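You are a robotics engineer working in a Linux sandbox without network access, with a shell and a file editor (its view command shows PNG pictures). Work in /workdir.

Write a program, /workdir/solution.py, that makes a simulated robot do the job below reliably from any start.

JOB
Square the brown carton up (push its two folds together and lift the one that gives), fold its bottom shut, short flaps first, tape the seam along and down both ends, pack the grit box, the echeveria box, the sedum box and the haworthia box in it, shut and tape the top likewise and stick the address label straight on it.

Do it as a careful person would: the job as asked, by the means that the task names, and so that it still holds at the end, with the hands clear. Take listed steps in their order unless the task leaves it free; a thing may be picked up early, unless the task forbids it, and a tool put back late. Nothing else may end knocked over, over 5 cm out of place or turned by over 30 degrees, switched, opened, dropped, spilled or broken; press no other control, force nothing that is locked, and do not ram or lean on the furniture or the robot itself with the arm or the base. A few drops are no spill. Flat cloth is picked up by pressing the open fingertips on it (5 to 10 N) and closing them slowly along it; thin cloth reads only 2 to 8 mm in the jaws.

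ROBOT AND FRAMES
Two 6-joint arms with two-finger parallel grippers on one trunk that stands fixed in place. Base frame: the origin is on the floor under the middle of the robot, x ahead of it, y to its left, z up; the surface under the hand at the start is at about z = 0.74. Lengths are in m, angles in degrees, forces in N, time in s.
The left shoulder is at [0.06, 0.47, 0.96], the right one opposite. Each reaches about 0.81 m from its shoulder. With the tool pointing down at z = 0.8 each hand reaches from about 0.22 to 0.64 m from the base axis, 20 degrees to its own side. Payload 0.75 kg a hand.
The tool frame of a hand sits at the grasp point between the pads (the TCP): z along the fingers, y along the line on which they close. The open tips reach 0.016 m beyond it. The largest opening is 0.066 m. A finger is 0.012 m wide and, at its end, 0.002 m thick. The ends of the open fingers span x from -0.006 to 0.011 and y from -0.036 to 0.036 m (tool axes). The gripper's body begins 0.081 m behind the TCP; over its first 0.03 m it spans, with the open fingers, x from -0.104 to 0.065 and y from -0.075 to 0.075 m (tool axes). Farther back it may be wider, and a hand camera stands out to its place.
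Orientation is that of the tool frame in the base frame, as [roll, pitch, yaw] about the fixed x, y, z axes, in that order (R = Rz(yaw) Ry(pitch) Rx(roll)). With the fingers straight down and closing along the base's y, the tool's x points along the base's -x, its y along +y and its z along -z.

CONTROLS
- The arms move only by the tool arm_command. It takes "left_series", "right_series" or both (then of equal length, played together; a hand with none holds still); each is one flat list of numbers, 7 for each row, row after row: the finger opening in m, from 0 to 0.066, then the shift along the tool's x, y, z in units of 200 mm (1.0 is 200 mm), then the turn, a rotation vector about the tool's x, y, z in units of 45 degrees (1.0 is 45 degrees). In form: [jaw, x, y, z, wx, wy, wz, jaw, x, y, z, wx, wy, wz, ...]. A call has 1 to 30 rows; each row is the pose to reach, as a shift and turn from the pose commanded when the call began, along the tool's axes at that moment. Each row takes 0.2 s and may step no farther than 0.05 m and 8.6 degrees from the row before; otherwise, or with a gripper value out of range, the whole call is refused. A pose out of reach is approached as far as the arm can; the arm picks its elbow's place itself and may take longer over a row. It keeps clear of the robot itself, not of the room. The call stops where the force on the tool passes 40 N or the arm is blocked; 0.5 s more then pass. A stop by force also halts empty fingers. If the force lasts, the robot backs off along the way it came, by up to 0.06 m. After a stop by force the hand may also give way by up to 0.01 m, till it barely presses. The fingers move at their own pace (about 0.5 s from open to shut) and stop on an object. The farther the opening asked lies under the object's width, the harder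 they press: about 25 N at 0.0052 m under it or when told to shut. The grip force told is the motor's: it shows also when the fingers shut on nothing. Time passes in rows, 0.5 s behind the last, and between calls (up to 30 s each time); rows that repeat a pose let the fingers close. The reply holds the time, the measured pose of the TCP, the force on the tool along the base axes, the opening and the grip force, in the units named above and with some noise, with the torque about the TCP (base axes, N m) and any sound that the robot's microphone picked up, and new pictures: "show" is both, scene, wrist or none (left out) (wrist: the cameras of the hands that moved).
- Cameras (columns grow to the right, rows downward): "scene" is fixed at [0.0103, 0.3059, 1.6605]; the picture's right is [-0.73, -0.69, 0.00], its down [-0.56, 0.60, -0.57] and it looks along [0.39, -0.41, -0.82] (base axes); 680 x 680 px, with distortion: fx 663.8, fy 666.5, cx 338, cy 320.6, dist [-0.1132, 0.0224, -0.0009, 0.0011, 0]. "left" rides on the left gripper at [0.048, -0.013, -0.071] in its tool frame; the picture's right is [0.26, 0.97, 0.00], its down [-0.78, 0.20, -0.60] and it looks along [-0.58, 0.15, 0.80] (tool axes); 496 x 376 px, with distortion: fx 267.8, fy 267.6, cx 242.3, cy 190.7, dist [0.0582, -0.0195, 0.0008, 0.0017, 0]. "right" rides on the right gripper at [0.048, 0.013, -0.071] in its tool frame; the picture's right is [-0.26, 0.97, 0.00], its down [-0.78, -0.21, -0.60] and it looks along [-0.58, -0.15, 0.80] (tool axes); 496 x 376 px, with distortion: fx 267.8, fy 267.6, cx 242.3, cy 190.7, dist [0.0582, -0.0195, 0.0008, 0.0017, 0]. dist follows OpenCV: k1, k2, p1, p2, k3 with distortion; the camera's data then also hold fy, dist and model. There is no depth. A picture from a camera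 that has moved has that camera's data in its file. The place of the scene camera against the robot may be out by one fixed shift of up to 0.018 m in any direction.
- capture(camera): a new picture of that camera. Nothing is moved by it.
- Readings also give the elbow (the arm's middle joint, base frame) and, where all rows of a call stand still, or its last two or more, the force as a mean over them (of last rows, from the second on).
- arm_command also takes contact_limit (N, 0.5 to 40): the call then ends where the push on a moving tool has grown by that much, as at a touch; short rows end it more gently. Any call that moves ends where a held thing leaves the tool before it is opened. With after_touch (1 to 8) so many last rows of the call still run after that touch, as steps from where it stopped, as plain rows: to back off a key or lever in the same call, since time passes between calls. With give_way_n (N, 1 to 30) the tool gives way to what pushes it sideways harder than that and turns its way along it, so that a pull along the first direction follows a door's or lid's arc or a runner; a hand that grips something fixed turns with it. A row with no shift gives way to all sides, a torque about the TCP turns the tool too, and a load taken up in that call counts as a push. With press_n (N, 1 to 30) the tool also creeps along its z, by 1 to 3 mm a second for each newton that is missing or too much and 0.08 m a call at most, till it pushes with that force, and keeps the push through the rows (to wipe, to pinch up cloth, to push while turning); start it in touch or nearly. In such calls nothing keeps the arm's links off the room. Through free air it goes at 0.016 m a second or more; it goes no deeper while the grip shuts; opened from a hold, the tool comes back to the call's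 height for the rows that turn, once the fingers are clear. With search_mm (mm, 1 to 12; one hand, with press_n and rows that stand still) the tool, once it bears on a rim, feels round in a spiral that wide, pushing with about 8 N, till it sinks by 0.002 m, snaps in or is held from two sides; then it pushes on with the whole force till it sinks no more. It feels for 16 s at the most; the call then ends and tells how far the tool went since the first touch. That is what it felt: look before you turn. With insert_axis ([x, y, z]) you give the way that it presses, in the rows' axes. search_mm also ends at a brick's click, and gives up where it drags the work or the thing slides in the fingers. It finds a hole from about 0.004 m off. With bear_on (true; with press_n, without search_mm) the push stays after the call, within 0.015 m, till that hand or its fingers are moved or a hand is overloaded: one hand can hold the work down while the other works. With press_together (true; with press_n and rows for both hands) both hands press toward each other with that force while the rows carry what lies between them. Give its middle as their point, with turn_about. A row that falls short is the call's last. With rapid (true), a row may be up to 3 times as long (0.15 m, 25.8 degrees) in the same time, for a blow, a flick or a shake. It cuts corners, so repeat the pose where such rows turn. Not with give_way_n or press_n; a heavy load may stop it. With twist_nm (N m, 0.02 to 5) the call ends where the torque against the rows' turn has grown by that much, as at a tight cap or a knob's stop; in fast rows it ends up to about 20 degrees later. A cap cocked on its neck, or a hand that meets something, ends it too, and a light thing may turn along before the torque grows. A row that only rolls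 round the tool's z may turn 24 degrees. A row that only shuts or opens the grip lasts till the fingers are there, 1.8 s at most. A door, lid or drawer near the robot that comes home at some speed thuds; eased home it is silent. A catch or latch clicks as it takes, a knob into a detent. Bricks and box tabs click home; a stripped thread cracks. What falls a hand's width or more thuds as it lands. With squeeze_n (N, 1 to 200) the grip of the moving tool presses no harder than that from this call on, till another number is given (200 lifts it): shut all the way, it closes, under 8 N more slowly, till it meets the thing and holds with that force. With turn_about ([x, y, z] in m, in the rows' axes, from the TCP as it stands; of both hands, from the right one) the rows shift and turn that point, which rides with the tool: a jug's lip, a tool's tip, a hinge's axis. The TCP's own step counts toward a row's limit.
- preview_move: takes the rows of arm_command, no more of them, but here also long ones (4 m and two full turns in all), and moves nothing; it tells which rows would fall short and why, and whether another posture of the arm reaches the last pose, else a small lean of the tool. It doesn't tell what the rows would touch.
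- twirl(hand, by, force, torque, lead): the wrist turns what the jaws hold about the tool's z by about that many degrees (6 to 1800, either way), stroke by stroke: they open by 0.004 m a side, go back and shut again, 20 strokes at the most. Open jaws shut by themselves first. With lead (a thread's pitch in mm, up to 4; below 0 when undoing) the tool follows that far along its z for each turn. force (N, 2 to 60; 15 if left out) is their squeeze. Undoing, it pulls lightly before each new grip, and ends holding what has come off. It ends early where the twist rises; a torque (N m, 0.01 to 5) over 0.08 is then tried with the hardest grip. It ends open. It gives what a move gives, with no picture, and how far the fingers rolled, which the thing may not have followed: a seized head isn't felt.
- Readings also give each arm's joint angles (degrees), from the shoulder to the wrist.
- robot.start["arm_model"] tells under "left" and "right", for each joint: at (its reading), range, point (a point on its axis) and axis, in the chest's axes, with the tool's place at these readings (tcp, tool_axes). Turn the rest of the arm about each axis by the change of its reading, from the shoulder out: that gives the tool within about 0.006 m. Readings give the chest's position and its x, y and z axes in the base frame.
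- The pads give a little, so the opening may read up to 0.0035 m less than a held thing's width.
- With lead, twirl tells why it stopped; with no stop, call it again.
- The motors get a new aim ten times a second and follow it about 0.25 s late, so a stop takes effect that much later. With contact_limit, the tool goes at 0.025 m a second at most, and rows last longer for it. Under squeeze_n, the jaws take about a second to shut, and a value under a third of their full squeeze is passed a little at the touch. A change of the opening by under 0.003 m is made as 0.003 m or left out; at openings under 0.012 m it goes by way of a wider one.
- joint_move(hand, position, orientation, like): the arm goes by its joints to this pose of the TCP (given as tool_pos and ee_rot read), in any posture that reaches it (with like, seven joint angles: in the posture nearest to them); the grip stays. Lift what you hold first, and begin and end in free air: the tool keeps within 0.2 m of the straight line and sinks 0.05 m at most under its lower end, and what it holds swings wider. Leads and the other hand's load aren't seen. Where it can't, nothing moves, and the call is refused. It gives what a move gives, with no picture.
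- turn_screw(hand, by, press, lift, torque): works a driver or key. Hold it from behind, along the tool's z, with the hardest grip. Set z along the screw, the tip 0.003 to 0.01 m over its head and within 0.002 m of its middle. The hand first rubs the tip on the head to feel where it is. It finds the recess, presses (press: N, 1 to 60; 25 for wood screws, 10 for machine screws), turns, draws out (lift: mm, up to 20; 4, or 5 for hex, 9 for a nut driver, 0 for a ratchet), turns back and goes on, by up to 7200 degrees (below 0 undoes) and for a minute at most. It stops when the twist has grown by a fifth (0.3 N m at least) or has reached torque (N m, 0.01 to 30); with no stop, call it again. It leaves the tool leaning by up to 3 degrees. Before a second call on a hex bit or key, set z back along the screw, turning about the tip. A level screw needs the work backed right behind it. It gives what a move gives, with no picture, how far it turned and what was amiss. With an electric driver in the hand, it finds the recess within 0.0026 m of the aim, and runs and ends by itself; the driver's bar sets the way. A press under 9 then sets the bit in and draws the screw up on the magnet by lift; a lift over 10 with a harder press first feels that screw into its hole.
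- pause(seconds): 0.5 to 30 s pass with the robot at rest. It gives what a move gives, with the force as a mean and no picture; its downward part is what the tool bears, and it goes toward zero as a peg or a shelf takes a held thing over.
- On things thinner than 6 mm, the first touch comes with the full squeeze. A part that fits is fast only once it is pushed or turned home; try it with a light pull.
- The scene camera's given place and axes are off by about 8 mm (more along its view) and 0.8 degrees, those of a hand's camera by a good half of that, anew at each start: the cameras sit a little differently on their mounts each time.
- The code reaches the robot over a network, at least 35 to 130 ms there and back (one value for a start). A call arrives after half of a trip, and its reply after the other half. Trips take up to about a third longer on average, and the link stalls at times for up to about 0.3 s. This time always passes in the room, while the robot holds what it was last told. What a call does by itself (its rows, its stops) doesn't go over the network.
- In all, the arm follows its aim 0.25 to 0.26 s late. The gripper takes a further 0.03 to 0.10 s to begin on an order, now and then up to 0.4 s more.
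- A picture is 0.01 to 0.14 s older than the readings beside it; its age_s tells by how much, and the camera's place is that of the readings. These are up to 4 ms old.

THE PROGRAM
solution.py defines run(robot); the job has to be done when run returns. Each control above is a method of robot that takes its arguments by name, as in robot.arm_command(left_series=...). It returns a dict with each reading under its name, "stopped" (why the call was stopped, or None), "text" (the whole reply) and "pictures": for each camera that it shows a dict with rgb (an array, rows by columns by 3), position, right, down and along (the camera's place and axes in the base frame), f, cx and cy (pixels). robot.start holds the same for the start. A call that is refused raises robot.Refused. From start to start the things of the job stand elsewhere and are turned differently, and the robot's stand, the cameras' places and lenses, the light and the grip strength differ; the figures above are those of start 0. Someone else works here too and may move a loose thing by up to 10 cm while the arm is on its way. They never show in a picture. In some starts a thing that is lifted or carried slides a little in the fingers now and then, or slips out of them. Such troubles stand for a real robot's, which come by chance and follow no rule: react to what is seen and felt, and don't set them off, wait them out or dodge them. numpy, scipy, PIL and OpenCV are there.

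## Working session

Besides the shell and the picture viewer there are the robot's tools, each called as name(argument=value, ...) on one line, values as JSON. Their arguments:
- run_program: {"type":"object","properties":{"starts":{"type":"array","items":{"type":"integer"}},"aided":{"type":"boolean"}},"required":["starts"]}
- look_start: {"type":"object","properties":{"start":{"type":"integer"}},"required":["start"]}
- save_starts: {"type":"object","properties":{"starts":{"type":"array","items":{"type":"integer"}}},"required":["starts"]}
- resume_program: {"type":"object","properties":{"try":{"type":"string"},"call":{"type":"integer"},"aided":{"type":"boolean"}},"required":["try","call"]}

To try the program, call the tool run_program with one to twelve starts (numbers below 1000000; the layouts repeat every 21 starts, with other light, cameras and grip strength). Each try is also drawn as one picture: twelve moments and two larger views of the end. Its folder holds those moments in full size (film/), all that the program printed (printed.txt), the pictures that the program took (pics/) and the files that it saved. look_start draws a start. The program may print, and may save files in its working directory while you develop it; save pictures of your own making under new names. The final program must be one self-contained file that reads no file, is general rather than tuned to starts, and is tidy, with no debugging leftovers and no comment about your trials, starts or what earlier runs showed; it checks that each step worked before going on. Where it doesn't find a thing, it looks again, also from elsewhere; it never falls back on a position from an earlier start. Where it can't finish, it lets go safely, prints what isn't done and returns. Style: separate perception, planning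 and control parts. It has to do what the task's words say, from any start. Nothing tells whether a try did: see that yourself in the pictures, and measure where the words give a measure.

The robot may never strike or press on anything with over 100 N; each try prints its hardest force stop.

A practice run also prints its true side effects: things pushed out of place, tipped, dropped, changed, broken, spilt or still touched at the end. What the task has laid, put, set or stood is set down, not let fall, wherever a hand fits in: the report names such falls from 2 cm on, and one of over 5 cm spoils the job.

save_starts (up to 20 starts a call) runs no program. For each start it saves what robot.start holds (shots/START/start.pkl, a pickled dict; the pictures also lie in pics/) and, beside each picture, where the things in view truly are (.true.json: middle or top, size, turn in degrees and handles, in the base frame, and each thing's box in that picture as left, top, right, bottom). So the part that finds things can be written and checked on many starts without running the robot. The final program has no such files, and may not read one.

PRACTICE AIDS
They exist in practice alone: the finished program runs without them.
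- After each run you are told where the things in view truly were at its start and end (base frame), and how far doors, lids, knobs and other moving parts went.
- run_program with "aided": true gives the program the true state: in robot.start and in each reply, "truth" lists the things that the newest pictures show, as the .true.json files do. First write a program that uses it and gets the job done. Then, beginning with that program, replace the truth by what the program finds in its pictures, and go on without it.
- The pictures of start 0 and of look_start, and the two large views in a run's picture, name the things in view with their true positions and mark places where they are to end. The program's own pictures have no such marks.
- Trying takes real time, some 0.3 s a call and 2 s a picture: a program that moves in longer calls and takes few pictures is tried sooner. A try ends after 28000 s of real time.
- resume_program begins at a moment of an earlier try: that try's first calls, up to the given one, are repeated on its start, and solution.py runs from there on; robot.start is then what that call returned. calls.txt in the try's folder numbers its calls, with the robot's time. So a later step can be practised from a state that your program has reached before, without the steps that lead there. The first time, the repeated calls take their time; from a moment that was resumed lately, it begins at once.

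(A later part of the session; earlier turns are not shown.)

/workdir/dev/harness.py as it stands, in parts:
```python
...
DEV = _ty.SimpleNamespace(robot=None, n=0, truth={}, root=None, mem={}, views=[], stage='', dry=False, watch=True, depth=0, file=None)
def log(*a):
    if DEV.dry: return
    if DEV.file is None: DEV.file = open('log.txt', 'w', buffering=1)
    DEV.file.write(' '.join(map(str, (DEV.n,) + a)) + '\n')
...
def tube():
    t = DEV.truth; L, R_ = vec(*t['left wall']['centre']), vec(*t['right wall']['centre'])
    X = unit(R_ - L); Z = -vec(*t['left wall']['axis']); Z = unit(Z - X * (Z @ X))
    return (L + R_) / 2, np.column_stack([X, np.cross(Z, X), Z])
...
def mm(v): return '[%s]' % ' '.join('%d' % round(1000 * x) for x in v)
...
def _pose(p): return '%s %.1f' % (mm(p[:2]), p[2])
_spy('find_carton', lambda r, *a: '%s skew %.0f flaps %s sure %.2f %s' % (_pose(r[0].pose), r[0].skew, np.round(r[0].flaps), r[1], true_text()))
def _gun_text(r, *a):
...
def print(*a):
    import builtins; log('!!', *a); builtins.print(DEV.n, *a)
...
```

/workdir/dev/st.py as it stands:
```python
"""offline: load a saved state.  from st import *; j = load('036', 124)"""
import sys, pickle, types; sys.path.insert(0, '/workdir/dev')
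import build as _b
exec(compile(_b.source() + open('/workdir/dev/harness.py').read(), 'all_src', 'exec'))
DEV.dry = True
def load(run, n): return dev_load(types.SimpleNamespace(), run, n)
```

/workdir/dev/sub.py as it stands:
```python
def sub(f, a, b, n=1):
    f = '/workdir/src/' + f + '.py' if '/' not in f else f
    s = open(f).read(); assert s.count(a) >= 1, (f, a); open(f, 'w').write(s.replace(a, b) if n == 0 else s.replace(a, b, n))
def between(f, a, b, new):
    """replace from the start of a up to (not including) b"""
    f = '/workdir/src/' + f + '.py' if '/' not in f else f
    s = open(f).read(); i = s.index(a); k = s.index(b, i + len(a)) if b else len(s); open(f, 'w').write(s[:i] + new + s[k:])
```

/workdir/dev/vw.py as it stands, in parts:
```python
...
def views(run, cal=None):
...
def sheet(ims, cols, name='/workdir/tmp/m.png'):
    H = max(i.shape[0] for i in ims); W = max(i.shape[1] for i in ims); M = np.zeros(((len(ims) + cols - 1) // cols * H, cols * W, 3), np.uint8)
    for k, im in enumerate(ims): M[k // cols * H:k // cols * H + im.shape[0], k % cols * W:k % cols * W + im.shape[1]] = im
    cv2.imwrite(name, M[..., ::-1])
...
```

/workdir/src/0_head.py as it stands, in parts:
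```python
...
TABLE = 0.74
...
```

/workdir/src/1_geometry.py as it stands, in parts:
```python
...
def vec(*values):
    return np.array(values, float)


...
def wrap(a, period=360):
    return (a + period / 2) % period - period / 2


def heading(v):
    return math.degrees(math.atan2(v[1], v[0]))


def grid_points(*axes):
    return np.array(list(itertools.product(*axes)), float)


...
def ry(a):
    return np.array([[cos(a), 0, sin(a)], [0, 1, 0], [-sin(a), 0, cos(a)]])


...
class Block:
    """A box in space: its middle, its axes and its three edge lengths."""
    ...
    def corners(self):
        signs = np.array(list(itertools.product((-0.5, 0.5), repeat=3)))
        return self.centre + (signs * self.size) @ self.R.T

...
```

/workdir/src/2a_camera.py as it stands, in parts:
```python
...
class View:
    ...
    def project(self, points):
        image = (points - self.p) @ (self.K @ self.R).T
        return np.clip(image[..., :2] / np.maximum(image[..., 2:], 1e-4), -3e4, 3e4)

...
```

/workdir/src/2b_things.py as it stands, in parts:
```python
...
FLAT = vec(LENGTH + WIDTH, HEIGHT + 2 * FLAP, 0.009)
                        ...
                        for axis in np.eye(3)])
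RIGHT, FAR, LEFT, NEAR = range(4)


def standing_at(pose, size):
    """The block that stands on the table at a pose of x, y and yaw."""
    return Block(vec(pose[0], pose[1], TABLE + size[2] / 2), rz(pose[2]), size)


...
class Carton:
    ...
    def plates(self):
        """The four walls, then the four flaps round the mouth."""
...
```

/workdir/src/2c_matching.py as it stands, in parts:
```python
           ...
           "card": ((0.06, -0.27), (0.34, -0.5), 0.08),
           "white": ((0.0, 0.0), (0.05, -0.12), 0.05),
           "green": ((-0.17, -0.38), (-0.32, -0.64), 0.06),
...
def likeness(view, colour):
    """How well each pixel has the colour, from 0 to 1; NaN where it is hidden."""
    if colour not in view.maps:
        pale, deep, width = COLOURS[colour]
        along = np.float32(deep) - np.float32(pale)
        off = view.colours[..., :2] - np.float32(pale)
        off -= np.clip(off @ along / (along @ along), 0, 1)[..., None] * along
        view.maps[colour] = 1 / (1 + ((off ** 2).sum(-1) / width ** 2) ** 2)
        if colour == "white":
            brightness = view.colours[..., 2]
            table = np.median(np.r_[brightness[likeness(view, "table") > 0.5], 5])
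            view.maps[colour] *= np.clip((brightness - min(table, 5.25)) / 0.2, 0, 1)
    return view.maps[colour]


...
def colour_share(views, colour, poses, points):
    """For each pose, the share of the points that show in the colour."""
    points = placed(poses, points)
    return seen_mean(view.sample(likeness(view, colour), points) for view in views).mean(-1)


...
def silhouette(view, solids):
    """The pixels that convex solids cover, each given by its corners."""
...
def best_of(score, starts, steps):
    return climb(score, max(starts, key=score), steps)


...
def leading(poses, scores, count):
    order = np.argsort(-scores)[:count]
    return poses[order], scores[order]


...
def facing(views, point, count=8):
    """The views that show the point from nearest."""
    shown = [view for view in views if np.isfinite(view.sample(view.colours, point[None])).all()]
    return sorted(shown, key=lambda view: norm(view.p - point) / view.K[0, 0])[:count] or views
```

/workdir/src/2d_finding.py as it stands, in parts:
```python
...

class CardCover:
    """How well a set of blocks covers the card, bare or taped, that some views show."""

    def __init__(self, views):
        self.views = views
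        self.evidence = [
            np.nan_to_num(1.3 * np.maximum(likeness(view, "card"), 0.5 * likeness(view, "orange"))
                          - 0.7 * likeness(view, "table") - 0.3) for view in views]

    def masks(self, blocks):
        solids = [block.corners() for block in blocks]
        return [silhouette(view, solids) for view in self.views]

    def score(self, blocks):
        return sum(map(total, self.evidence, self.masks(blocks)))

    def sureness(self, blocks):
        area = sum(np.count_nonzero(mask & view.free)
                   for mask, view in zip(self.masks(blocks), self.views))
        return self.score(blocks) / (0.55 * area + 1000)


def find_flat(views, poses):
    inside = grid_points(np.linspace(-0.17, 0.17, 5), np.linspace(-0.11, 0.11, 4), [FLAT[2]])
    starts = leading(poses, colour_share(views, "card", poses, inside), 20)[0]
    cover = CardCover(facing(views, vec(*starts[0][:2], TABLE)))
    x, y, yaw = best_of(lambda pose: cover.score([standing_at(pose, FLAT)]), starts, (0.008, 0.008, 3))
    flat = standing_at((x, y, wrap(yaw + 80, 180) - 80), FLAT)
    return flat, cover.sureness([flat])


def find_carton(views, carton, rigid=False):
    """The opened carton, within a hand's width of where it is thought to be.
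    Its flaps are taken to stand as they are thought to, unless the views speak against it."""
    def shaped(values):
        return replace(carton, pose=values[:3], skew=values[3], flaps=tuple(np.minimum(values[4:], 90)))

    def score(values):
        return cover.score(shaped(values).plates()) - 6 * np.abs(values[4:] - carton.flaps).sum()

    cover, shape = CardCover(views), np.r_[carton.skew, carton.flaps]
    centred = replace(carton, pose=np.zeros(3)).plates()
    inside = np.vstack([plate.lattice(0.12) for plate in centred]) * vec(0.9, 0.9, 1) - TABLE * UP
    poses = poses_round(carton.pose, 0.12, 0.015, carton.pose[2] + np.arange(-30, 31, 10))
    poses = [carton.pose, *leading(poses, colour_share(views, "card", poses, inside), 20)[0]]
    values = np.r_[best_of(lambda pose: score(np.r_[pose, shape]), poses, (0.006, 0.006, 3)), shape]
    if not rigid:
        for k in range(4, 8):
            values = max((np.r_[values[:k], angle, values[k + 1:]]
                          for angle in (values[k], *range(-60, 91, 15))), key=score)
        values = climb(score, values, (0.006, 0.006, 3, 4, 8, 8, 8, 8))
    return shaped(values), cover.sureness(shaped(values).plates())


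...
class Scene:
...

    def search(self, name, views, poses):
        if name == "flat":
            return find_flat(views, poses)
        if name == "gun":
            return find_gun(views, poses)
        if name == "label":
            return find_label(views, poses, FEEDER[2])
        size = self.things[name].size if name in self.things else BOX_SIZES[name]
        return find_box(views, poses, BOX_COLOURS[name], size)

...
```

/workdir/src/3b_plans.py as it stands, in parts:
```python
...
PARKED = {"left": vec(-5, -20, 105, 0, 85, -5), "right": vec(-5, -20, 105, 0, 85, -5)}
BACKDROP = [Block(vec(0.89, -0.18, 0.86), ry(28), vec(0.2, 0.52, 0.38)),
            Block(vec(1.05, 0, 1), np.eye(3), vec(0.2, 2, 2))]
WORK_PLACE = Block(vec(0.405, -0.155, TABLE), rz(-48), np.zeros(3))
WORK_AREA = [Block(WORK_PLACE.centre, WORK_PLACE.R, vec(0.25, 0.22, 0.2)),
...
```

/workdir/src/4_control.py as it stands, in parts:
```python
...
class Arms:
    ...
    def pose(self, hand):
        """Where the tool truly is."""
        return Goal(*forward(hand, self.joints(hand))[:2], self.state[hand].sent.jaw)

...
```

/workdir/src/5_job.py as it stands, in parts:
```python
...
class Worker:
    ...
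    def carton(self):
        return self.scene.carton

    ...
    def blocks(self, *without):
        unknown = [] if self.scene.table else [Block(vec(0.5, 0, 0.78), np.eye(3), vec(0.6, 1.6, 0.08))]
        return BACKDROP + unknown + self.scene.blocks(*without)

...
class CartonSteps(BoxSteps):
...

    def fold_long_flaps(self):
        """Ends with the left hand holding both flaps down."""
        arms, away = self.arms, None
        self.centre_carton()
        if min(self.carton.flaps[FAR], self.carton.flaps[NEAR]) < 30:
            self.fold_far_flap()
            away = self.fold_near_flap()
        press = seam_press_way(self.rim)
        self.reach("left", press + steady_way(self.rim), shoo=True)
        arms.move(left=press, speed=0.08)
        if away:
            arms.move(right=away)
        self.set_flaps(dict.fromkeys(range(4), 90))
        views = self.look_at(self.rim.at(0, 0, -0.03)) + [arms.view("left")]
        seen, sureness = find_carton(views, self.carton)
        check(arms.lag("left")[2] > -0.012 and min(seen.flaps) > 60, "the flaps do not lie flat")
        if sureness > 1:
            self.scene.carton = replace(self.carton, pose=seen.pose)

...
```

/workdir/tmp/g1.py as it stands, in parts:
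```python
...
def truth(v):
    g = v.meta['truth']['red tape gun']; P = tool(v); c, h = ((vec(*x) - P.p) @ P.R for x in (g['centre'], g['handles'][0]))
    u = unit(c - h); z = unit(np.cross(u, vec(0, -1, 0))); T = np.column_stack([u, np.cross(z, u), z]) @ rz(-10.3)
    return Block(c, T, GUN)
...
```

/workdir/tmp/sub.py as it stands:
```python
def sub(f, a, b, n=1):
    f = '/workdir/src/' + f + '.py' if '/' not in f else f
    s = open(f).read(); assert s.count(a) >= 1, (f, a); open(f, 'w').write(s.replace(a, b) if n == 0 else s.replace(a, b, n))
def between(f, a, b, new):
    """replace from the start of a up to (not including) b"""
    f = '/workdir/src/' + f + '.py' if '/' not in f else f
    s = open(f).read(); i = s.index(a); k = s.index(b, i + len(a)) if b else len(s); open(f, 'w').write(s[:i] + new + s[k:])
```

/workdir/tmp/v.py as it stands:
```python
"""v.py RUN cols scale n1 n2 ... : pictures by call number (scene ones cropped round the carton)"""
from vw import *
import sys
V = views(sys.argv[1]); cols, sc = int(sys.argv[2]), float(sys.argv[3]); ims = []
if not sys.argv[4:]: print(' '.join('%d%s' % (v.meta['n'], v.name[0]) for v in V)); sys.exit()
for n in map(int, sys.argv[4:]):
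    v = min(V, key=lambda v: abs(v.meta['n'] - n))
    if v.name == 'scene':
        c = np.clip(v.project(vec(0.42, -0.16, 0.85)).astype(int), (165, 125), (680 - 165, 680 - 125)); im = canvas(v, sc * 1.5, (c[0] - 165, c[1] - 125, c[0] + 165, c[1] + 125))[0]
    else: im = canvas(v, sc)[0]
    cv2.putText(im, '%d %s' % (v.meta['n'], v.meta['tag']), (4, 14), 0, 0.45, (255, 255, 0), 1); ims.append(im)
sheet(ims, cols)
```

View /workdir/tmp/m.png

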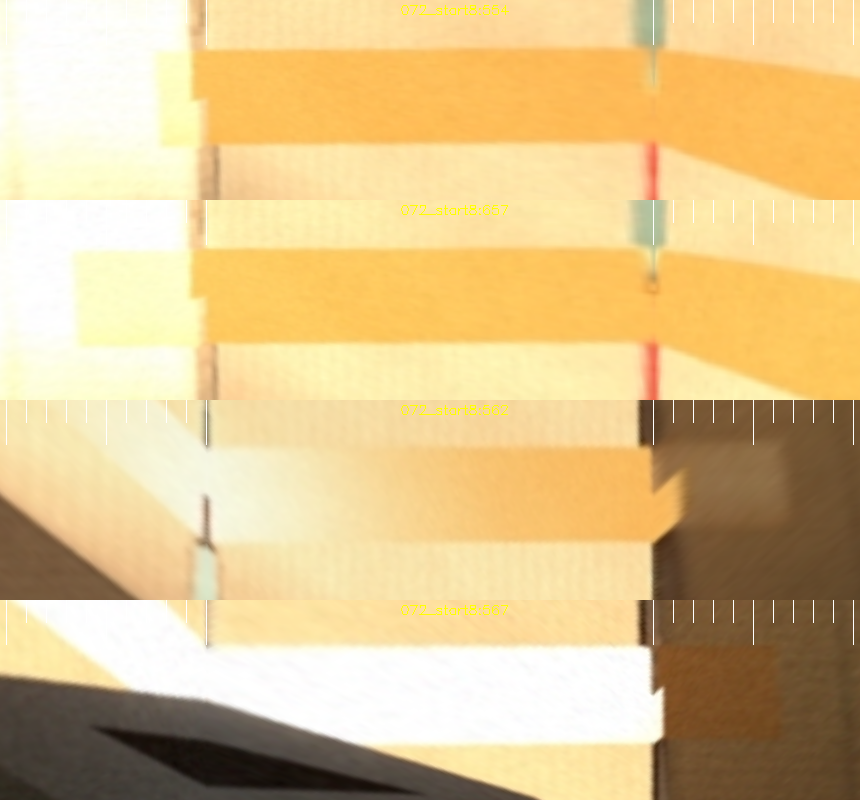

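```bash
cd /workdir && ./lg 072_start8 780 910 | grep -v "label\|see "; ./py tmp/v.py 072_start8 3 0.7 849 857 858
```

```text
780 tape_share 1.0 end (0,) views 4
780 tape_share 1.0 end (-1,) views 4
780 tape_share 1.0 end (1,) views 4
780 == 5 turn the carton over t=1032
790 carton [416 -171] -46.3 skew 2 flaps [81 90 86 90.] sure 0.98 | [415 -174 864] -47 b90 f90 l90 lw=92 r90
792 turn_over L e[-1 -1 3] F[0 1 2] w66 R e[1 0 2] F[1 -1 2] w0 | [415 -174 864] -47 b90 f90 l90 lw=92 r90
794 turn_over L e[-2 0 1] F[-10 14 2] w66 R e[-1 0 -1] F[13 -8 -2] w0 | [412 -176 864] -50 b90 f90 l90 lw=92 r90
796 turn_over L e[0 -1 -3] F[-4 2 -4] w66 R e[0 -1 -2] F[6 -6 -4] w0 | [442 -211 931] -50 b90 f90 l90 lw=92 r90
799 turn_over L e[1 1 -4] F[-5 4 -4] w66 R e[0 -1 0] F[6 -6 -3] w0 | [455 -198 903] -46 b90 f90 l90 lw=92 r90
801 turn_over L e[1 1 2] F[-9 14 2] w66 R e[-2 -1 1] F[3 -8 1] w0 | [454 -199 800] -46 b90 f90 l90 lw=92 r90
803 turn_over L e[1 0 5] F[-8 12 4] w66 R e[0 -1 2] F[2 -8 2] w0 | [454 -201 790] -46 b90 f90 l90 lw=92 r90
805 turn_over L e[3 -1 -2] F[-3 0 -4] w66 R e[0 -3 -1] F[12 -7 -2] w0 | [412 -154 790] -46 b90 f90 l90 lw=92 r90
807 turn_over L e[0 -1 -3] F[1 -5 -3] w66 R e[0 1 -2] F[0 0 -3] w0 | [410 -152 790] -46 b90 f90 l90 lw=92 r90
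820 carton [411 -150] -45.2 skew -3 flaps [-2 -4 1 4.] sure 1.34 | [410 -152 790] -46 b1 f1 l0 lw=92 r0
820 tape_share 1.0 end (-1,) views 3
820 == 6 spread the top flaps t=1083
833 carton [416 -141] -38.4 skew -3 flaps [-2 -4 1 4.] sure 1.29 | [410 -152 790] -46 b1 f1 l0 lw=92 r0
835 spread L e[1 1 2] F[1 -3 1] w0 R e[0 1 2] F[0 1 2] w0 | [410 -152 790] -46 b1 f1 l0 lw=92 r0
843 spread L e[14 12 0] F[2 -6 4] w0 R e[-2 -2 0] F[1 1 9] w0 | [398 -151 790] -52 b-69 f-59 l0 lw=92 r0
846 spread L e[-2 1 -5] F[0 1 -3] w0 R e[0 0 -1] F[1 0 -2] w0 | [399 -151 790] -52 b-39 f-33 l0 lw=92 r0
858 carton [398 -145] -51.4 skew -5 flaps [51 -36 4 82.] sure 1.27 | [399 -151 790] -52 b-39 f-33 l0 lw=92 r0
858 !! Could not spread the top flaps: a long flap still stands up.
870 carton [398 -145] -51.3 skew -5 flaps [51 -37 4 82.] sure 1.28 | [399 -151 790] -52 b-39 f-33 l0 lw=92 r0
883 carton [396 -145] -51.3 skew -5 flaps [51 -37 4 82.] sure 1.36 | [399 -151 790] -52 b-39 f-33 l0 lw=92 r0
885 spread L e[0 -1 4] F[2 -3 2] w0 R e[-1 0 1] F[1 1 2] w0 | [399 -151 790] -52 b-39 f-33 l0 lw=92 r0
893 spread L e[-2 1 -1] F[-6 4 2] w0 R e[0 0 1] F[1 1 7] w0 | [400 -150 790] -51 b-71 f-43 l0 lw=92 r0
896 spread L e[-1 -1 -4] F[-1 1 -2] w0 R e[-1 -1 -1] F[0 0 -3] w0 | [400 -150 790] -51 b-41 f-33 l0 lw=92 r0
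908 carton [399 -145] -50.1 skew -6 flaps [49 -37 4 8.] sure 1.29 | [400 -150 790] -51 b-41 f-33 l0 lw=92 r0
908 !! Could not spread the top flaps: a long flap still stands up.
```

View /workdir/tmp/m.png

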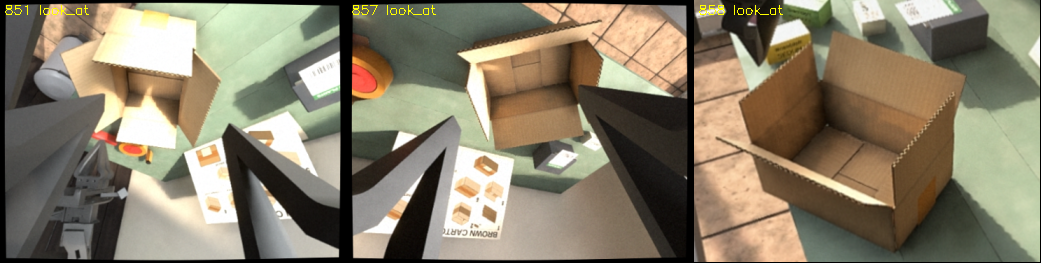

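```bash
cd /workdir && cat tmp/s3.py; cat > tmp/ev.py <<'E'
"""ev.py RUN n... : CardCover evidence with the true carton's outline"""
from vw import *
import sys
V = {v.meta['n']: v for v in views(sys.argv[1])}; ims = []
for n in sys.argv[2:]:
    v = V[int(n)]; e = CardCover([v]).evidence[0]
    im = np.uint8(np.clip(np.stack([128 + 127 * e, 128 + 127 * e, 128 + 60 * e], -1), 0, 255)); im[~v.free] = (0, 0, 90)
    ims.append(cv2.resize(im, None, fx=376 / im.shape[0], fy=376 / im.shape[0]))
sheet(ims, 3)
E
./py tmp/ev.py 072_start8 851 857 858 224 225 226
```

```text
from vw import *
import sys
V = {v.meta['n']: v for v in views(sys.argv[1])}; A, B = [], []
for n in map(int, sys.argv[2:]):
    v = V[n]; box = None
    if v.name == 'scene': c = np.clip(v.project(vec(0.42, -0.15, 0.85)).astype(int), (200, 150), (480, 530)); box = (c[0] - 200, c[1] - 150, c[0] + 200, c[1] + 150)
    A.append(canvas(v, 0.66 if box is None else 0.82, box)[0])
    ev = np.uint8(255 * np.dstack([np.nan_to_num(likeness(v, 'card')), np.nan_to_num(likeness(v, 'table')), 0.4 * ~v.free]))
    w = copy.copy(v); w.rgb = ev; B.append(canvas(w, 0.66 if box is None else 0.82, box)[0])
k = 4 if len(A) % 3 else 3
sheet([im for i in range(0, len(A), k) for L in (A, B) for im in (L[i:i + k] + [L[0] * 0] * k)[:k]], k)
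```

View /workdir/tmp/m.png

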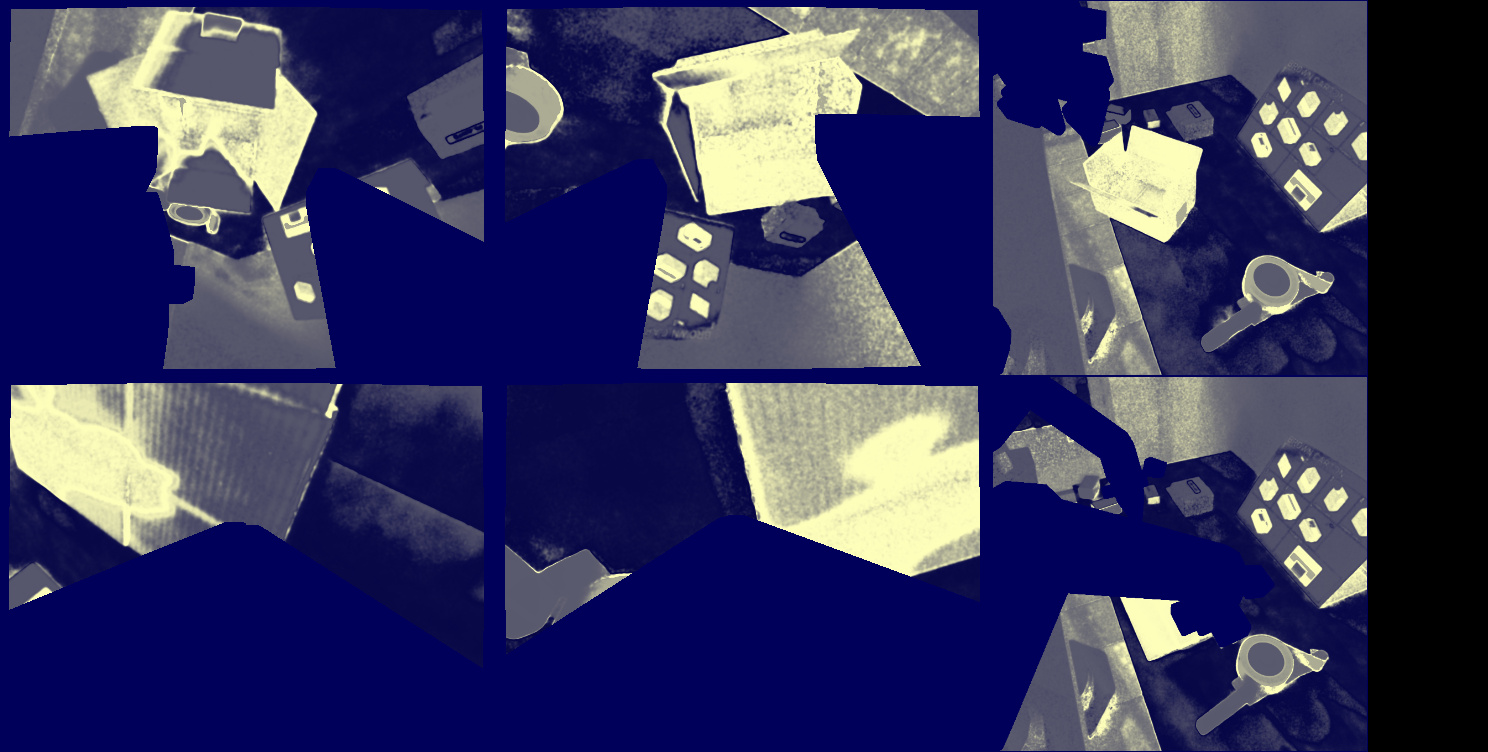

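```bash
cd /workdir && sed -n 95,205p src/3a_body.py; grep -n "def aim" -A12 src/1_geometry.py; grep -n "def hide_robot" -A22 src/*.py
```

```text
                gap = min(room.gap(*body_spheres(hand, q, way[0].jaw)) for q in path)
                best = max(best, min(1, ease(path) / 10, (gap - 0.003) / 0.012))
    return best


def steps_between(a, b, shift, turn):
    return max(1, math.ceil(norm(b.p - a.p) / shift - 1e-6),
               math.ceil(norm(turn_of(a.R.T @ b.R)) / turn - 1e-6))


def between(a, b, count):
    """`count` evenly spaced goals from just after a up to b."""
    turn = turn_of(a.R.T @ b.R)
    return [Goal(a.p + (b.p - a.p) * t, a.R @ turned(turn * t), b.jaw,
                 a.push + (b.push - a.push) * t, a.twist + (b.twist - a.twist) * t)
            for t in np.arange(1, count + 1) / count]


def densified(goals, shift=0.03, turn=10):
    out = [goals[0]]
    for a, b in zip(goals, goals[1:]):
        out += between(a, b, steps_between(a, b, shift, turn))
    return out


def joint_way(hand, postures, jaw):
    """Goals along straight lines between joint postures."""
    path = postures[:1]
    for a, b in zip(postures, postures[1:]):
        path += list(np.linspace(a, b, 2 + int(np.abs((b - a) * SWEEP).sum() / 0.045))[1:])
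    return [Goal(*forward(hand, q)[:2], jaw) for q in path]


def find_way(start, end, gap, margin=0.025):
    """Joint angles that lead from start to end in straight legs, with `gap(q)` over the margin
    but for the ends; None if none are found. Two random trees grow toward each other."""
    ends = [(q, gap(q) - 0.002) for q in (start, end)]
    rng = np.random.default_rng(0)

    def is_free(a, b):
        for q in np.linspace(a, b, 2 + int(np.abs((b - a) * SWEEP).sum() / 0.02))[:0:-1]:
            if gap(q) < min(margin, *(g + 0.1 * np.abs((q - e) * SWEEP).sum() for e, g in ends)):
                return False
        return True

    def grow(tree, target):
        nodes = np.array([branch[-1] for branch in tree])
        branch = tree[int(np.abs((nodes - target) * SWEEP).sum(1).argmin())]
        for q in np.linspace(branch[-1], target,
                             2 + int(np.abs((target - branch[-1]) * SWEEP).sum() / 0.12))[1:]:
            if not is_free(branch[-1], q):
                return branch, False
            branch = branch + [q]
            tree.append(branch)
        return branch, True

    if is_free(start, end):
        return [end]
    for first, last in sorted(itertools.product((0, 8, 16, 24), repeat=2), key=sum)[1:]:
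        way = [start, start - first * SHOULDER_LIFT, end - last * SHOULDER_LIFT, end]
        if all(map(is_free, way, way[1:])):
            return [b for a, b in zip(way, way[1:]) if (a != b).any()]
    trees = [[[start]], [[end]]]
    for attempt in range(400):
        k = attempt % 2
        target = (start + (end - start) * rng.random() - 15 * SHOULDER_LIFT
                  + rng.normal(size=6) * vec(15, 20, 20, 20, 20, 20) * (1 + attempt / 150))
        mine, _ = grow(trees[k], np.clip(target, JOINT_LOW + 6, JOINT_HIGH - 6))
        other, met = grow(trees[1 - k], mine[-1])
        if met:
            way, legs = (mine + other[-2::-1])[::1 - 2 * k], []
            while len(way) > 1:
                way = way[next((i for i in range(len(way) - 1, 1, -1)
                                if abs(way[i][4]) > 5 and is_free(way[0], way[i])), 1):]
                legs.append(way[0])
            return legs
    return None


def stops_between(start, end, stride):
    """Joint angles that divide a leg, clear of the straight wrist if that can be done."""
    least = 1 + int(np.abs((end - start) * SWEEP).sum() / stride)
    return max((np.linspace(start, end, 1 + count)[1:] for count in range(least, least + 3)),
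               key=lambda stops: min(8, np.abs(stops[:, 4]).min()))


def hide_robot(view, q, jaw):
    """Mark the pixels of a view that the arms cover."""
    covered = np.zeros(view.free.shape, np.uint8)

    def cover(points):
        local = (points - view.p) @ view.R.T
        shown = local[:, 2] > np.maximum(0.004, 0.62 * np.hypot(local[:, 0], local[:, 1]))
        if shown.sum() > 2:
            cv2.fillConvexPoly(covered, cv2.convexHull(view.project(points[shown]).astype(int)), 1)

    ball = unit(grid_points((-1, 0.01, 1), (-1, 0.01, 1), (-1, 0.01, 1)))
    for hand in HANDS:
        tcp, R, elbow, wrist = forward(hand, q[hand])
        parts = []
        for side in (-1, 1):
            edges = finger_points(jaw[hand], side, np.linspace(0, 0.095, 20)).reshape(-1, 4, 3)
            parts.append(np.linspace(edges[:, :, None], edges[:, None], 8).reshape(-1, 3))
        if hand != view.name:
            parts += [RAIL, HOUSING, LENS]
            for a, b, radius in ((tcp - 0.125 * R[:, 2], wrist, 0.045), (wrist, elbow, 0.045),
                                 (elbow, SHOULDER[hand], 0.055)):
                cover((np.linspace(a, b, 6)[:, None] + radius * ball).reshape(-1, 3))
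        for part in parts:
            cover(tcp + part @ R.T)
    view.free &= cv2.dilate(covered, np.ones((7, 7) if view.name == "scene" else (15, 15))) == 0
61:def aim(yaw, lean, roll=0):
62-    """Tool pointing down, its tip leaned toward the azimuth `yaw`, rolled about itself."""
63-    return rz(yaw) @ ry(180 - lean) @ rz(roll)
64-
65-
66-def frame(z, y):
67-    """Axes with the given z, and y as near to the given y as can be."""
68-    z = unit(z)
69-    y = unit(y - z * np.dot(y, z))
70-    return np.column_stack([np.cross(y, z), y, z])
71-
72-
73-SIDE = {"left": -1, "right": 1}
src/3a_body.py:181:def hide_robot(view, q, jaw):
src/3a_body.py-182-    """Mark the pixels of a view that the arms cover."""
src/3a_body.py-183-    covered = np.zeros(view.free.shape, np.uint8)
src/3a_body.py-184-
src/3a_body.py-185-    def cover(points):
src/3a_body.py-186-        local = (points - view.p) @ view.R.T
src/3a_body.py-187-        shown = local[:, 2] > np.maximum(0.004, 0.62 * np.hypot(local[:, 0], local[:, 1]))
src/3a_body.py-188-        if shown.sum() > 2:
src/3a_body.py-189-            cv2.fillConvexPoly(covered, cv2.convexHull(view.project(points[shown]).astype(int)), 1)
src/3a_body.py-190-
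src/3a_body.py-191-    ball = unit(grid_points((-1, 0.01, 1), (-1, 0.01, 1), (-1, 0.01, 1)))
src/3a_body.py-192-    for hand in HANDS:
src/3a_body.py-193-        tcp, R, elbow, wrist = forward(hand, q[hand])
src/3a_body.py-194-        parts = []
src/3a_body.py-195-        for side in (-1, 1):
src/3a_body.py-196-            edges = finger_points(jaw[hand], side, np.linspace(0, 0.095, 20)).reshape(-1, 4, 3)
src/3a_body.py-197-            parts.append(np.linspace(edges[:, :, None], edges[:, None], 8).reshape(-1, 3))
src/3a_body.py-198-        if hand != view.name:
src/3a_body.py-199-            parts += [RAIL, HOUSING, LENS]
src/3a_body.py-200-            for a, b, radius in ((tcp - 0.125 * R[:, 2], wrist, 0.045), (wrist, elbow, 0.045),
src/3a_body.py-201-                                 (elbow, SHOULDER[hand], 0.055)):
src/3a_body.py-202-                cover((np.linspace(a, b, 6)[:, None] + radius * ball).reshape(-1, 3))
src/3a_body.py-203-        for part in parts:
```

```bash
cd /workdir && sed -n 1,97p src/3a_body.py; cat dev/st.py
```

```text
# ----------------------------------------------------------------------------
# Planning: the robot's shape, clearances and postures
# ----------------------------------------------------------------------------

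def finger_points(jaw, side, depths=(0, 0.015, 0.035, 0.055, 0.075, 0.095)):
    """Points on the edges of one wedge-shaped finger, in the tool's axes."""
    return np.array([(0.0025 + sx * (0.006 + 0.305 * min(d, 0.075)),
                      side * (jaw / 2 + across), TIP - d)
                     for d in depths for sx in (-1, 1)
                     for across in (0.07 * d, 0.002 + 0.384 * min(d, 0.08))])


RAIL = grid_points((-0.035, 0.015), np.linspace(-0.072, 0.072, 7), (-0.081, -0.115))
HOUSING = np.array([(x, y, z) for x, z in ((-0.064, -0.113), (-0.083, -0.104), (-0.102, -0.095),
                                           (-0.118, -0.122), (-0.08, -0.145))
                    for y in (-0.022, 0, 0.022)])
LENS = grid_points((0.04, 0.066), (-0.024, 0.024), (-0.078, -0.1))


PLATFORM = Block(vec(-0.12, 0, 0.8), np.eye(3), vec(0.6, 1.24, 0.066))
SHOULDER_LIFT = vec(0, 1, 0, 0, 0, 0)
SWEEP = np.radians(vec(0.55, 0.55, 0.45, 0.18, 0.22, 0.08))


@lru_cache
def gripper_points(jaw):
    return np.vstack([finger_points(jaw, -1), finger_points(jaw, 1), RAIL, HOUSING, LENS])


def body_spheres(hand, q, jaw, cargo=np.zeros((0, 3))):
    """Centres and radii of spheres that outline an arm, its gripper and what that holds."""
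    tcp, R, elbow, wrist = forward(hand, q)
    hard = np.vstack([gripper_points(round(jaw, 3)), cargo])
    links = np.vstack([np.linspace(tcp - 0.135 * R[:, 2], wrist, 3),
                       np.linspace(wrist, elbow, 8)[1:],
                       np.linspace(elbow, SHOULDER[hand], 6)[1:-1]])
    return (np.vstack([tcp + hard @ R.T, links]),
            np.r_[np.zeros(len(hard)), np.full(len(links), 0.04)])


class Room:
    """What one arm has to keep clear of: blocks, the table and the spheres of the other arm."""

    def __init__(self, blocks, spheres=None):
        blocks = [PLATFORM, *blocks]
        self.centres = np.array([block.centre for block in blocks])[:, None]
        self.axes = np.array([block.R for block in blocks])
        self.halves = np.array([block.size for block in blocks])[:, None] / 2
        self.spheres = spheres

    def gap(self, points, radii, table=True):
        d = np.abs((points - self.centres) @ self.axes) - self.halves
        gaps = (np.linalg.norm(np.maximum(d, 0), axis=-1) + np.minimum(d.max(-1), 0)).min(0)
        if table:
            gaps = np.minimum(gaps, points[:, 2] - TABLE)
        if self.spheres is not None:
            gaps = np.minimum(gaps, (cdist(points, self.spheres[0]) - self.spheres[1]).min(1) - 0.015)
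        return float((gaps - radii).min())


def follow(hand, goals, first):
    """Joint angles along the goals, from those of the first; None if the arm cannot follow."""
    path = [first]
    for goal in goals[1:]:
        if path[-1] is None:
            return None
        path.append(inverse_near(hand, goal.p, goal.R, path[-1]))
    return None if path[-1] is None else np.array(path)


def ease(path):
    """How comfortable a joint path is: degrees left to the limits and to the straight wrist."""
    if path is None:
        return -math.inf
    return min(min(joint_margin(q) for q in path) - 5, np.abs(path[:, 4]).min() - 6)


def best_posture(hand, goals):
    """The first joint angles of the easier way to follow the goals, and its ease."""
    paths = [follow(hand, densified(goals), inverse(hand, goals[0].p, goals[0].R, flipped))
             for flipped in (False, True)]
    path = max(paths, key=lambda path: min(ease(path), 20))
    return (None if path is None else path[0]), ease(path)


def merit(hand, way, room, spaced=False):
    """How well the arm follows the goals clear of the room: 1 at best, under 0 if it cannot.
    Goals that are `spaced` closely enough are checked without those between them."""
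    best = -math.inf
    for flipped in (False, True):
        first = inverse(hand, way[0].p, way[0].R, flipped)
        if best < 1 and joint_margin(first) > 5:
            path = follow(hand, way if spaced else densified(way), first)
            if ease(path) > max(0, 10 * best):
                gap = min(room.gap(*body_spheres(hand, q, way[0].jaw)) for q in path)
                best = max(best, min(1, ease(path) / 10, (gap - 0.003) / 0.012))
    return best
"""offline: load a saved state.  from st import *; j = load('036', 124)"""
import sys, pickle, types; sys.path.insert(0, '/workdir/dev')
import build as _b
exec(compile(_b.source() + open('/workdir/dev/harness.py').read(), 'all_src', 'exec'))
DEV.dry = True
def load(run, n): return dev_load(types.SimpleNamespace(), run, n)
```

```bash
cd /workdir && cp -r src old/src_ctx9 && ./py - <<'E'
from sub import *
between('2d_finding', 'class CardCover:', 'def find_carton(', '''class CardCover:
    """How well a set of blocks covers the card, bare, taped or bleached, that some views show.
    Pixels count most where only the bare table could be behind the card."""

    def __init__(self, views, table, others):
        self.views, self.weights, self.evidence = views, [], []
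        top = table.corners()[table.corners()[:, 2] > table.centre[2]]
        for view in views:
            bare = silhouette(view, [top]) > silhouette(view, [block.corners() for block in others])
            card = np.maximum(likeness(view, "card"), 0.55 * np.maximum(
                likeness(view, "orange"), likeness(view, "bleached")))
            self.weights.append(np.float32(np.where(bare, 1, 0.35) * view.free))
            self.evidence.append(self.weights[-1] * np.nan_to_num(
                1.3 * card - 0.7 * likeness(view, "table") - np.where(bare, 0.3, 0.45)).astype(np.float32))

    def masks(self, blocks):
        solids = [block.corners() for block in blocks]
        return [silhouette(view, solids) for view in self.views]

    def score(self, blocks):
        return sum(map(total, self.evidence, self.masks(blocks)))

    def sureness(self, blocks):
        return self.score(blocks) / (0.45 * sum(map(total, self.weights, self.masks(blocks))) + 1000)


def find_flat(cover, poses):
    inside = grid_points(np.linspace(-0.17, 0.17, 5), np.linspace(-0.11, 0.11, 4), [FLAT[2]])
    starts = leading(poses, colour_share(cover.views, "card", poses, inside), 20)[0]
    cover = cover.within(facing(cover.views, vec(*starts[0][:2], TABLE)))
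    x, y, yaw = best_of(lambda pose: cover.score([standing_at(pose, FLAT)]), starts, (0.008, 0.008, 3))
    flat = standing_at((x, y, wrap(yaw + 80, 180) - 80), FLAT)
    return flat, cover.sureness([flat])


''')
sub('2d_finding', '''def find_flat(cover, poses):''', '''def find_flat(views, poses, cover_of):''')
sub('2d_finding', '''colour_share(cover.views, "card", poses, inside), 20)[0]
    cover = cover.within(facing(cover.views, vec(*starts[0][:2], TABLE)))''', '''colour_share(views, "card", poses, inside), 20)[0]
    cover = cover_of(facing(views, vec(*starts[0][:2], TABLE)))''')
sub('2d_finding', 'def find_carton(views, carton, rigid=False):', 'def find_carton(cover, carton, rigid=False):')
sub('2d_finding', 'cover, shape = CardCover(views), np.r_[carton.skew, carton.flaps]', 'views, shape = cover.views, np.r_[carton.skew, carton.flaps]')
sub('2d_finding', 'return find_flat(views, poses)', 'return find_flat(views, poses, self.cover)')
sub('2d_finding', '''    def search(self, name, views, poses):
''', '''    def cover(self, views):
        return CardCover(views, self.table, BACKDROP + self.blocks("flat", "carton"))

    def search(self, name, views, poses):
''')
sub('2c_matching', '''           "white": (''', '''           "bleached": ((0.0, 0.0), (0.04, -0.3), 0.06),
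           "white": (''')
sub('2c_matching', '''        if colour == "white":
''', '''        if colour == "bleached":
            view.maps[colour] *= view.rgb[..., 0] > 244
        if colour == "white":
''')
bd = '''BACKDROP = [Block(vec(0.89, -0.18, 0.86), ry(28), vec(0.2, 0.52, 0.38)),
            Block(vec(1.05, 0, 1), np.eye(3), vec(0.2, 2, 2))]
'''
sub('3b_plans', bd, '')
sub('2b_things', 'RIGHT, FAR, LEFT, NEAR = range(4)\n', bd + 'RIGHT, FAR, LEFT, NEAR = range(4)\n')
E
cat > tmp/c3.py <<'E'
"""c3.py RUN... : find_carton benchmark"""
from vw import *
import sys, re
for run in sys.argv[1:]:
    V = [v for v in views(run) if not v.meta['quick']]; seen = set()
    for line in open('/workdir/runs/%s/log.txt' % run):
        if 'find_carton' not in line: continue
        n = int(line.split()[0])
        if n in seen: continue
        seen.add(n); W = [v for v in V if v.meta['n'] <= n][-3:]
        k = max([i for i, v in enumerate(W[:-1]) if v.name == 'scene' and W[-1].name == 'scene'] + [-1]); W = W[k + 1:]
        W = [v for v in W if v.meta['tag'] in (W[-1].meta['tag'], 'look_at' if W[-1].meta['tag'] == 'fold_long_flaps' else '')]
        j = load(run + '/', n - 1); rigid = W[-1].meta['tag'] == 'begin'
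        DEV.truth = W[-1].meta['truth']; c, K = tube(); t = vec(c[0], c[1], wrap(heading(K[:, 0]) + 60, 180) - 60)
        top = 'top' if j.carton.stance == 'upright' else 'bottom'
        far, near = ('front', 'back') if j.carton.stance == 'upright' else ('back', 'front')
        F = [DEV.truth.get('%s %s flap' % (s, top), {}).get('now', math.nan) for s in ('right', far, 'left', near)]
        sk = 90 - DEV.truth['left wall']['now']
        prior = replace(j.carton, flaps=tuple(np.round(np.nan_to_num(F) / 25) * 25 * 0 + (j.carton.flaps if abs(np.array(j.carton.flaps) - F).max() < 30 else np.nan_to_num(F) - 8)))
        r, s = find_carton(j.scene.cover(W), prior, rigid)
        old = re.search(r'\[(-?\d+) (-?\d+)\] (\S+) skew (\S+) flaps \[([^\]]*)\] sure (\S+)', line); o = [float(x) for x in old.groups()[:3]]
        print(run[-2:], n, ''.join(v.name[0] for v in W), 'R' if rigid else ' ', j.carton.stance[:3], 'err', mm(r.pose[:2] - t[:2]), '%.0f' % (r.pose[2] - t[2]), 'sk %.0f/%.0f' % (r.skew, sk), 'fl', mm((np.array(r.flaps) - F) / 1000), '%.2f' % s,
              ' old', mm(vec(*o[:2]) / 1000 - t[:2]), '%.0f' % (o[2] - t[2]), mm((np.array([float(x) for x in old.group(5).split()]) - F) / 1000), old.group(6))
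E
./py tmp/c3.py 072_start3 072_start8
```

```text
324 t3 325 lrs   lyi err [-4 0] 1 sk 2/-3 fl [2 0 6 -2] 1.93  old [-3 1] 1 [0 0 4 -4] 1.64
333 t3 334 rs R lyi err [-4 4] -1 sk 2/-3 fl [0 0 4 -4] 2.01  old [-2 6] 0 [0 0 4 -4] 1.74
357 t3 358 lrs   bot err [-3 3] -0 sk -1/0 fl [-1 -3 0 1] 1.73  old [-2 2] 1 [0 -4 0 0] 1.49
368 t3 369 lrs R bot err [-3 3] 1 sk -1/0 fl [0 -4 0 0] 1.82  old [-2 3] 1 [0 -4 0 0] 1.55
386 t3 387 lrs   bot err [-3 2] 0 sk -1/0 fl [-5 -4 -4 0] 1.80  old [-3 2] 0 [-5 -4 -4 0] 1.43
395 t3 396 lrs R bot err [-4 2] 0 sk -1/0 fl [-5 -4 -4 0] 1.97  old [-5 2] 0 [-5 -4 -4 0] 1.62
436 t3 437 rsl   bot err [-1 4] 0 sk 1/-2 fl [0 0 -4 0] 1.97  old [0 5] 1 [0 0 -14 0] 1.71
511 t3 512 lrs   bot err [-3 2] 1 sk 2/-2 fl [-14 0 -4 0] 1.64  old [-2 3] 0 [-14 0 -5 -2] 1.25
529 t3 530 lrs   bot err [-3 2] 0 sk 2/-2 fl [-14 0 -5 -2] 1.59  old [-3 3] 0 [-14 0 -5 -2] 1.21
537 t3 538 rsl   bot err [-2 2] 0 sk 2/-2 fl [-8 0 -6 0] 1.51  old [-1 3] 1 [-10 -31 -6 0] 1.20
553 t3 554 lrs   bot err [-2 3] -0 sk 2/-2 fl [0 0 -3 0] 1.65  old [-2 4] -0 [-12 0 -4 -8] 1.25
561 t3 562 rsl   bot err [-2 3] 0 sk 2/-2 fl [0 0 -6 -1] 1.50  old [-2 3] 0 [-10 -32 -6 0] 1.20
375 t8 376 lrs   lyi err [1 2] 0 sk 3/-3 fl [0 0 5 -1] 1.64  old [2 3] 0 [0 0 3 0] 1.34
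384 t8 385 rs R lyi err [0 4] 0 sk 4/-3 fl [0 0 3 0] 1.82  old [1 4] 0 [0 0 3 0] 1.57
408 t8 409 lrs   bot err [1 3] 1 sk -0/0 fl [-3 -3 0 -3] 1.73  old [2 2] 1 [-3 -3 0 -2] 1.31
419 t8 420 lrs R bot err [2 2] 1 sk -1/0 fl [-3 -3 0 -3] 1.50  old [2 3] 1 [-3 -3 0 -2] 1.26
437 t8 438 lrs   bot err [2 2] 1 sk -0/0 fl [-3 -3 -4 -2] 1.74  old [1 2] 0 [-3 -3 -4 0] 1.41
446 t8 447 lrs R bot err [1 2] 0 sk -1/0 fl [-3 -3 -4 0] 1.77  old [1 2] 0 [-3 -3 -4 0] 1.49
487 t8 488 rsl   bot err [4 4] 1 sk 2/-2 fl [0 -2 -3 0] 1.67  old [4 4] 1 [0 -7 -4 0] 1.15
561 t8 562 lrs   bot err [2 2] 0 sk 2/-2 fl [-8 0 -4 0] 1.55  old [2 2] 0 [-8 0 -4 0] 1.16
580 t8 581 lrs   bot err [2 2] 0 sk 2/-2 fl [-8 0 -4 0] 1.53  old [2 2] 1 [-8 0 -5 0] 1.13
588 t8 589 rsl   bot err [3 3] 1 sk 2/-2 fl [0 -28 -4 -1] 1.47  old [3 3] 1 [0 -3 -3 -2] 1.11
664 t8 665 lrs   bot err [1 3] 0 sk 2/-2 fl [-6 0 -4 0] 1.51  old [2 3] 0 [-8 0 -4 0] 1.11
683 t8 684 lrs   bot err [2 3] 0 sk 2/-2 fl [-8 0 -4 0] 1.40  old [2 3] 0 [-8 0 -4 0] 0.97
691 t8 692 lrs   bot err [2 1] 1 sk 2/-2 fl [-8 0 -4 0] 1.69  old [2 2] 0 [-8 -6 -4 0] 1.31
700 t8 701 rsl   bot err [3 3] 0 sk 2/-2 fl [0 -28 -3 -1] 1.43  old [3 2] 0 [-7 0 -1 0] 0.99
774 t8 775 lrs   bot err [2 3] 1 sk 2/-2 fl [-7 0 -4 0] 1.61  old [2 3] -0 [-9 0 -4 0] 1.23
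789 t8 790 lrs R bot err [0 4] 1 sk 2/-2 fl [-9 0 -4 0] 1.22  old [1 3] 1 [-9 0 -4 0] 0.98
819 t8 820 lrs   upr err [2 2] 1 sk -3/-2 fl [0 -3 0 4] 1.77  old [2 2] 1 [-2 -5 1 3] 1.34
832 t8 833 lrs R upr err [12 14] 5 sk -3/-2 fl [-2 -4 1 3] 1.61  old [7 11] 8 [-2 -5 1 3] 1.29
857 t8 858 lrs   upr err [2 2] 1 sk -2/-2 fl [-1 -3 1 53] 1.63  old [-1 6] 1 [51 -3 4 121] 1.27
869 t8 870 lrs   upr err [2 3] 1 sk -2/-2 fl [-2 -4 0 50] 1.64  old [-1 6] 1 [51 -4 4 121] 1.28
882 t8 883 lrs R upr err [15 13] -1 sk -5/-2 fl [-8 -8 -8 -8] 1.30  old [-3 6] 1 [51 -4 4 121] 1.36
907 t8 908 lrs   upr err [2 3] 0 sk -3/-2 fl [-2 -3 1 50] 1.65  old [-1 5] 1 [49 -4 4 49] 1.29
918 t8 919 lrs   upr err [0 4] 2 sk -5/-2 fl [-4 -4 4 49] 1.63  old [-1 5] 1 [52 -4 6 49] 1.28
931 t8 932 lrs R upr err [35 33] 20 sk -6/-2 fl [-8 -8 -8 -8] 1.41  old [4 10] 2 [52 -4 6 49] 1.26
956 t8 957 lrs   upr err [2 2] 1 sk -2/-2 fl [-1 -5 0 51] 1.64  old [-1 5] 2 [53 -5 4 49] 1.27
```

```bash
cd /workdir && cat > tmp/c4.py <<'E'
from vw import *
import sys
run = sys.argv[1]; V = {v.meta['n']: v for v in views(run)}; W = [V[int(n)] for n in sys.argv[2:]]
j = load(run + '/', W[-1].meta['n'] - 1); cover = j.scene.cover(W); r, s = find_carton(cover, j.carton); print(j.carton, r)
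ims = []
for v, e in zip(W, cover.evidence):
    im = np.uint8(np.clip(np.stack([128 + 127 * e, 128 + 127 * e, 128 + 60 * e], -1), 0, 255)); im[~v.free] = (0, 0, 90); im = np.uint8(im * 0.6 + v.rgb * 0.4)
    for c, col in ((replace(r, flaps=(0, -33, 0, -39)), (0, 255, 0)), (r, (255, 0, 0))):
        for p in c.plates()[7:]: cv2.polylines(im, [cv2.convexHull(np.int32(v.project(p.corners())))], True, col)
    ims.append(im if v.name != 'scene' else im[150:526, 50:546])
sheet(ims, 3)
E
./py tmp/c4.py 072_start8 851 857 858
```

```text
857 Carton(stance='upright', pose=array([  0.411 ,  -0.1498, -45.1875]), skew=np.float64(-3.0), flaps=(0, -25, 0, -40)) Carton(stance='upright', pose=array([  0.4005,  -0.1486, -51.0625]), skew=np.float64(-2.5), flaps=(np.float64(-1.0), np.float64(-36.0), np.float64(1.0), np.float64(14.0)))
```

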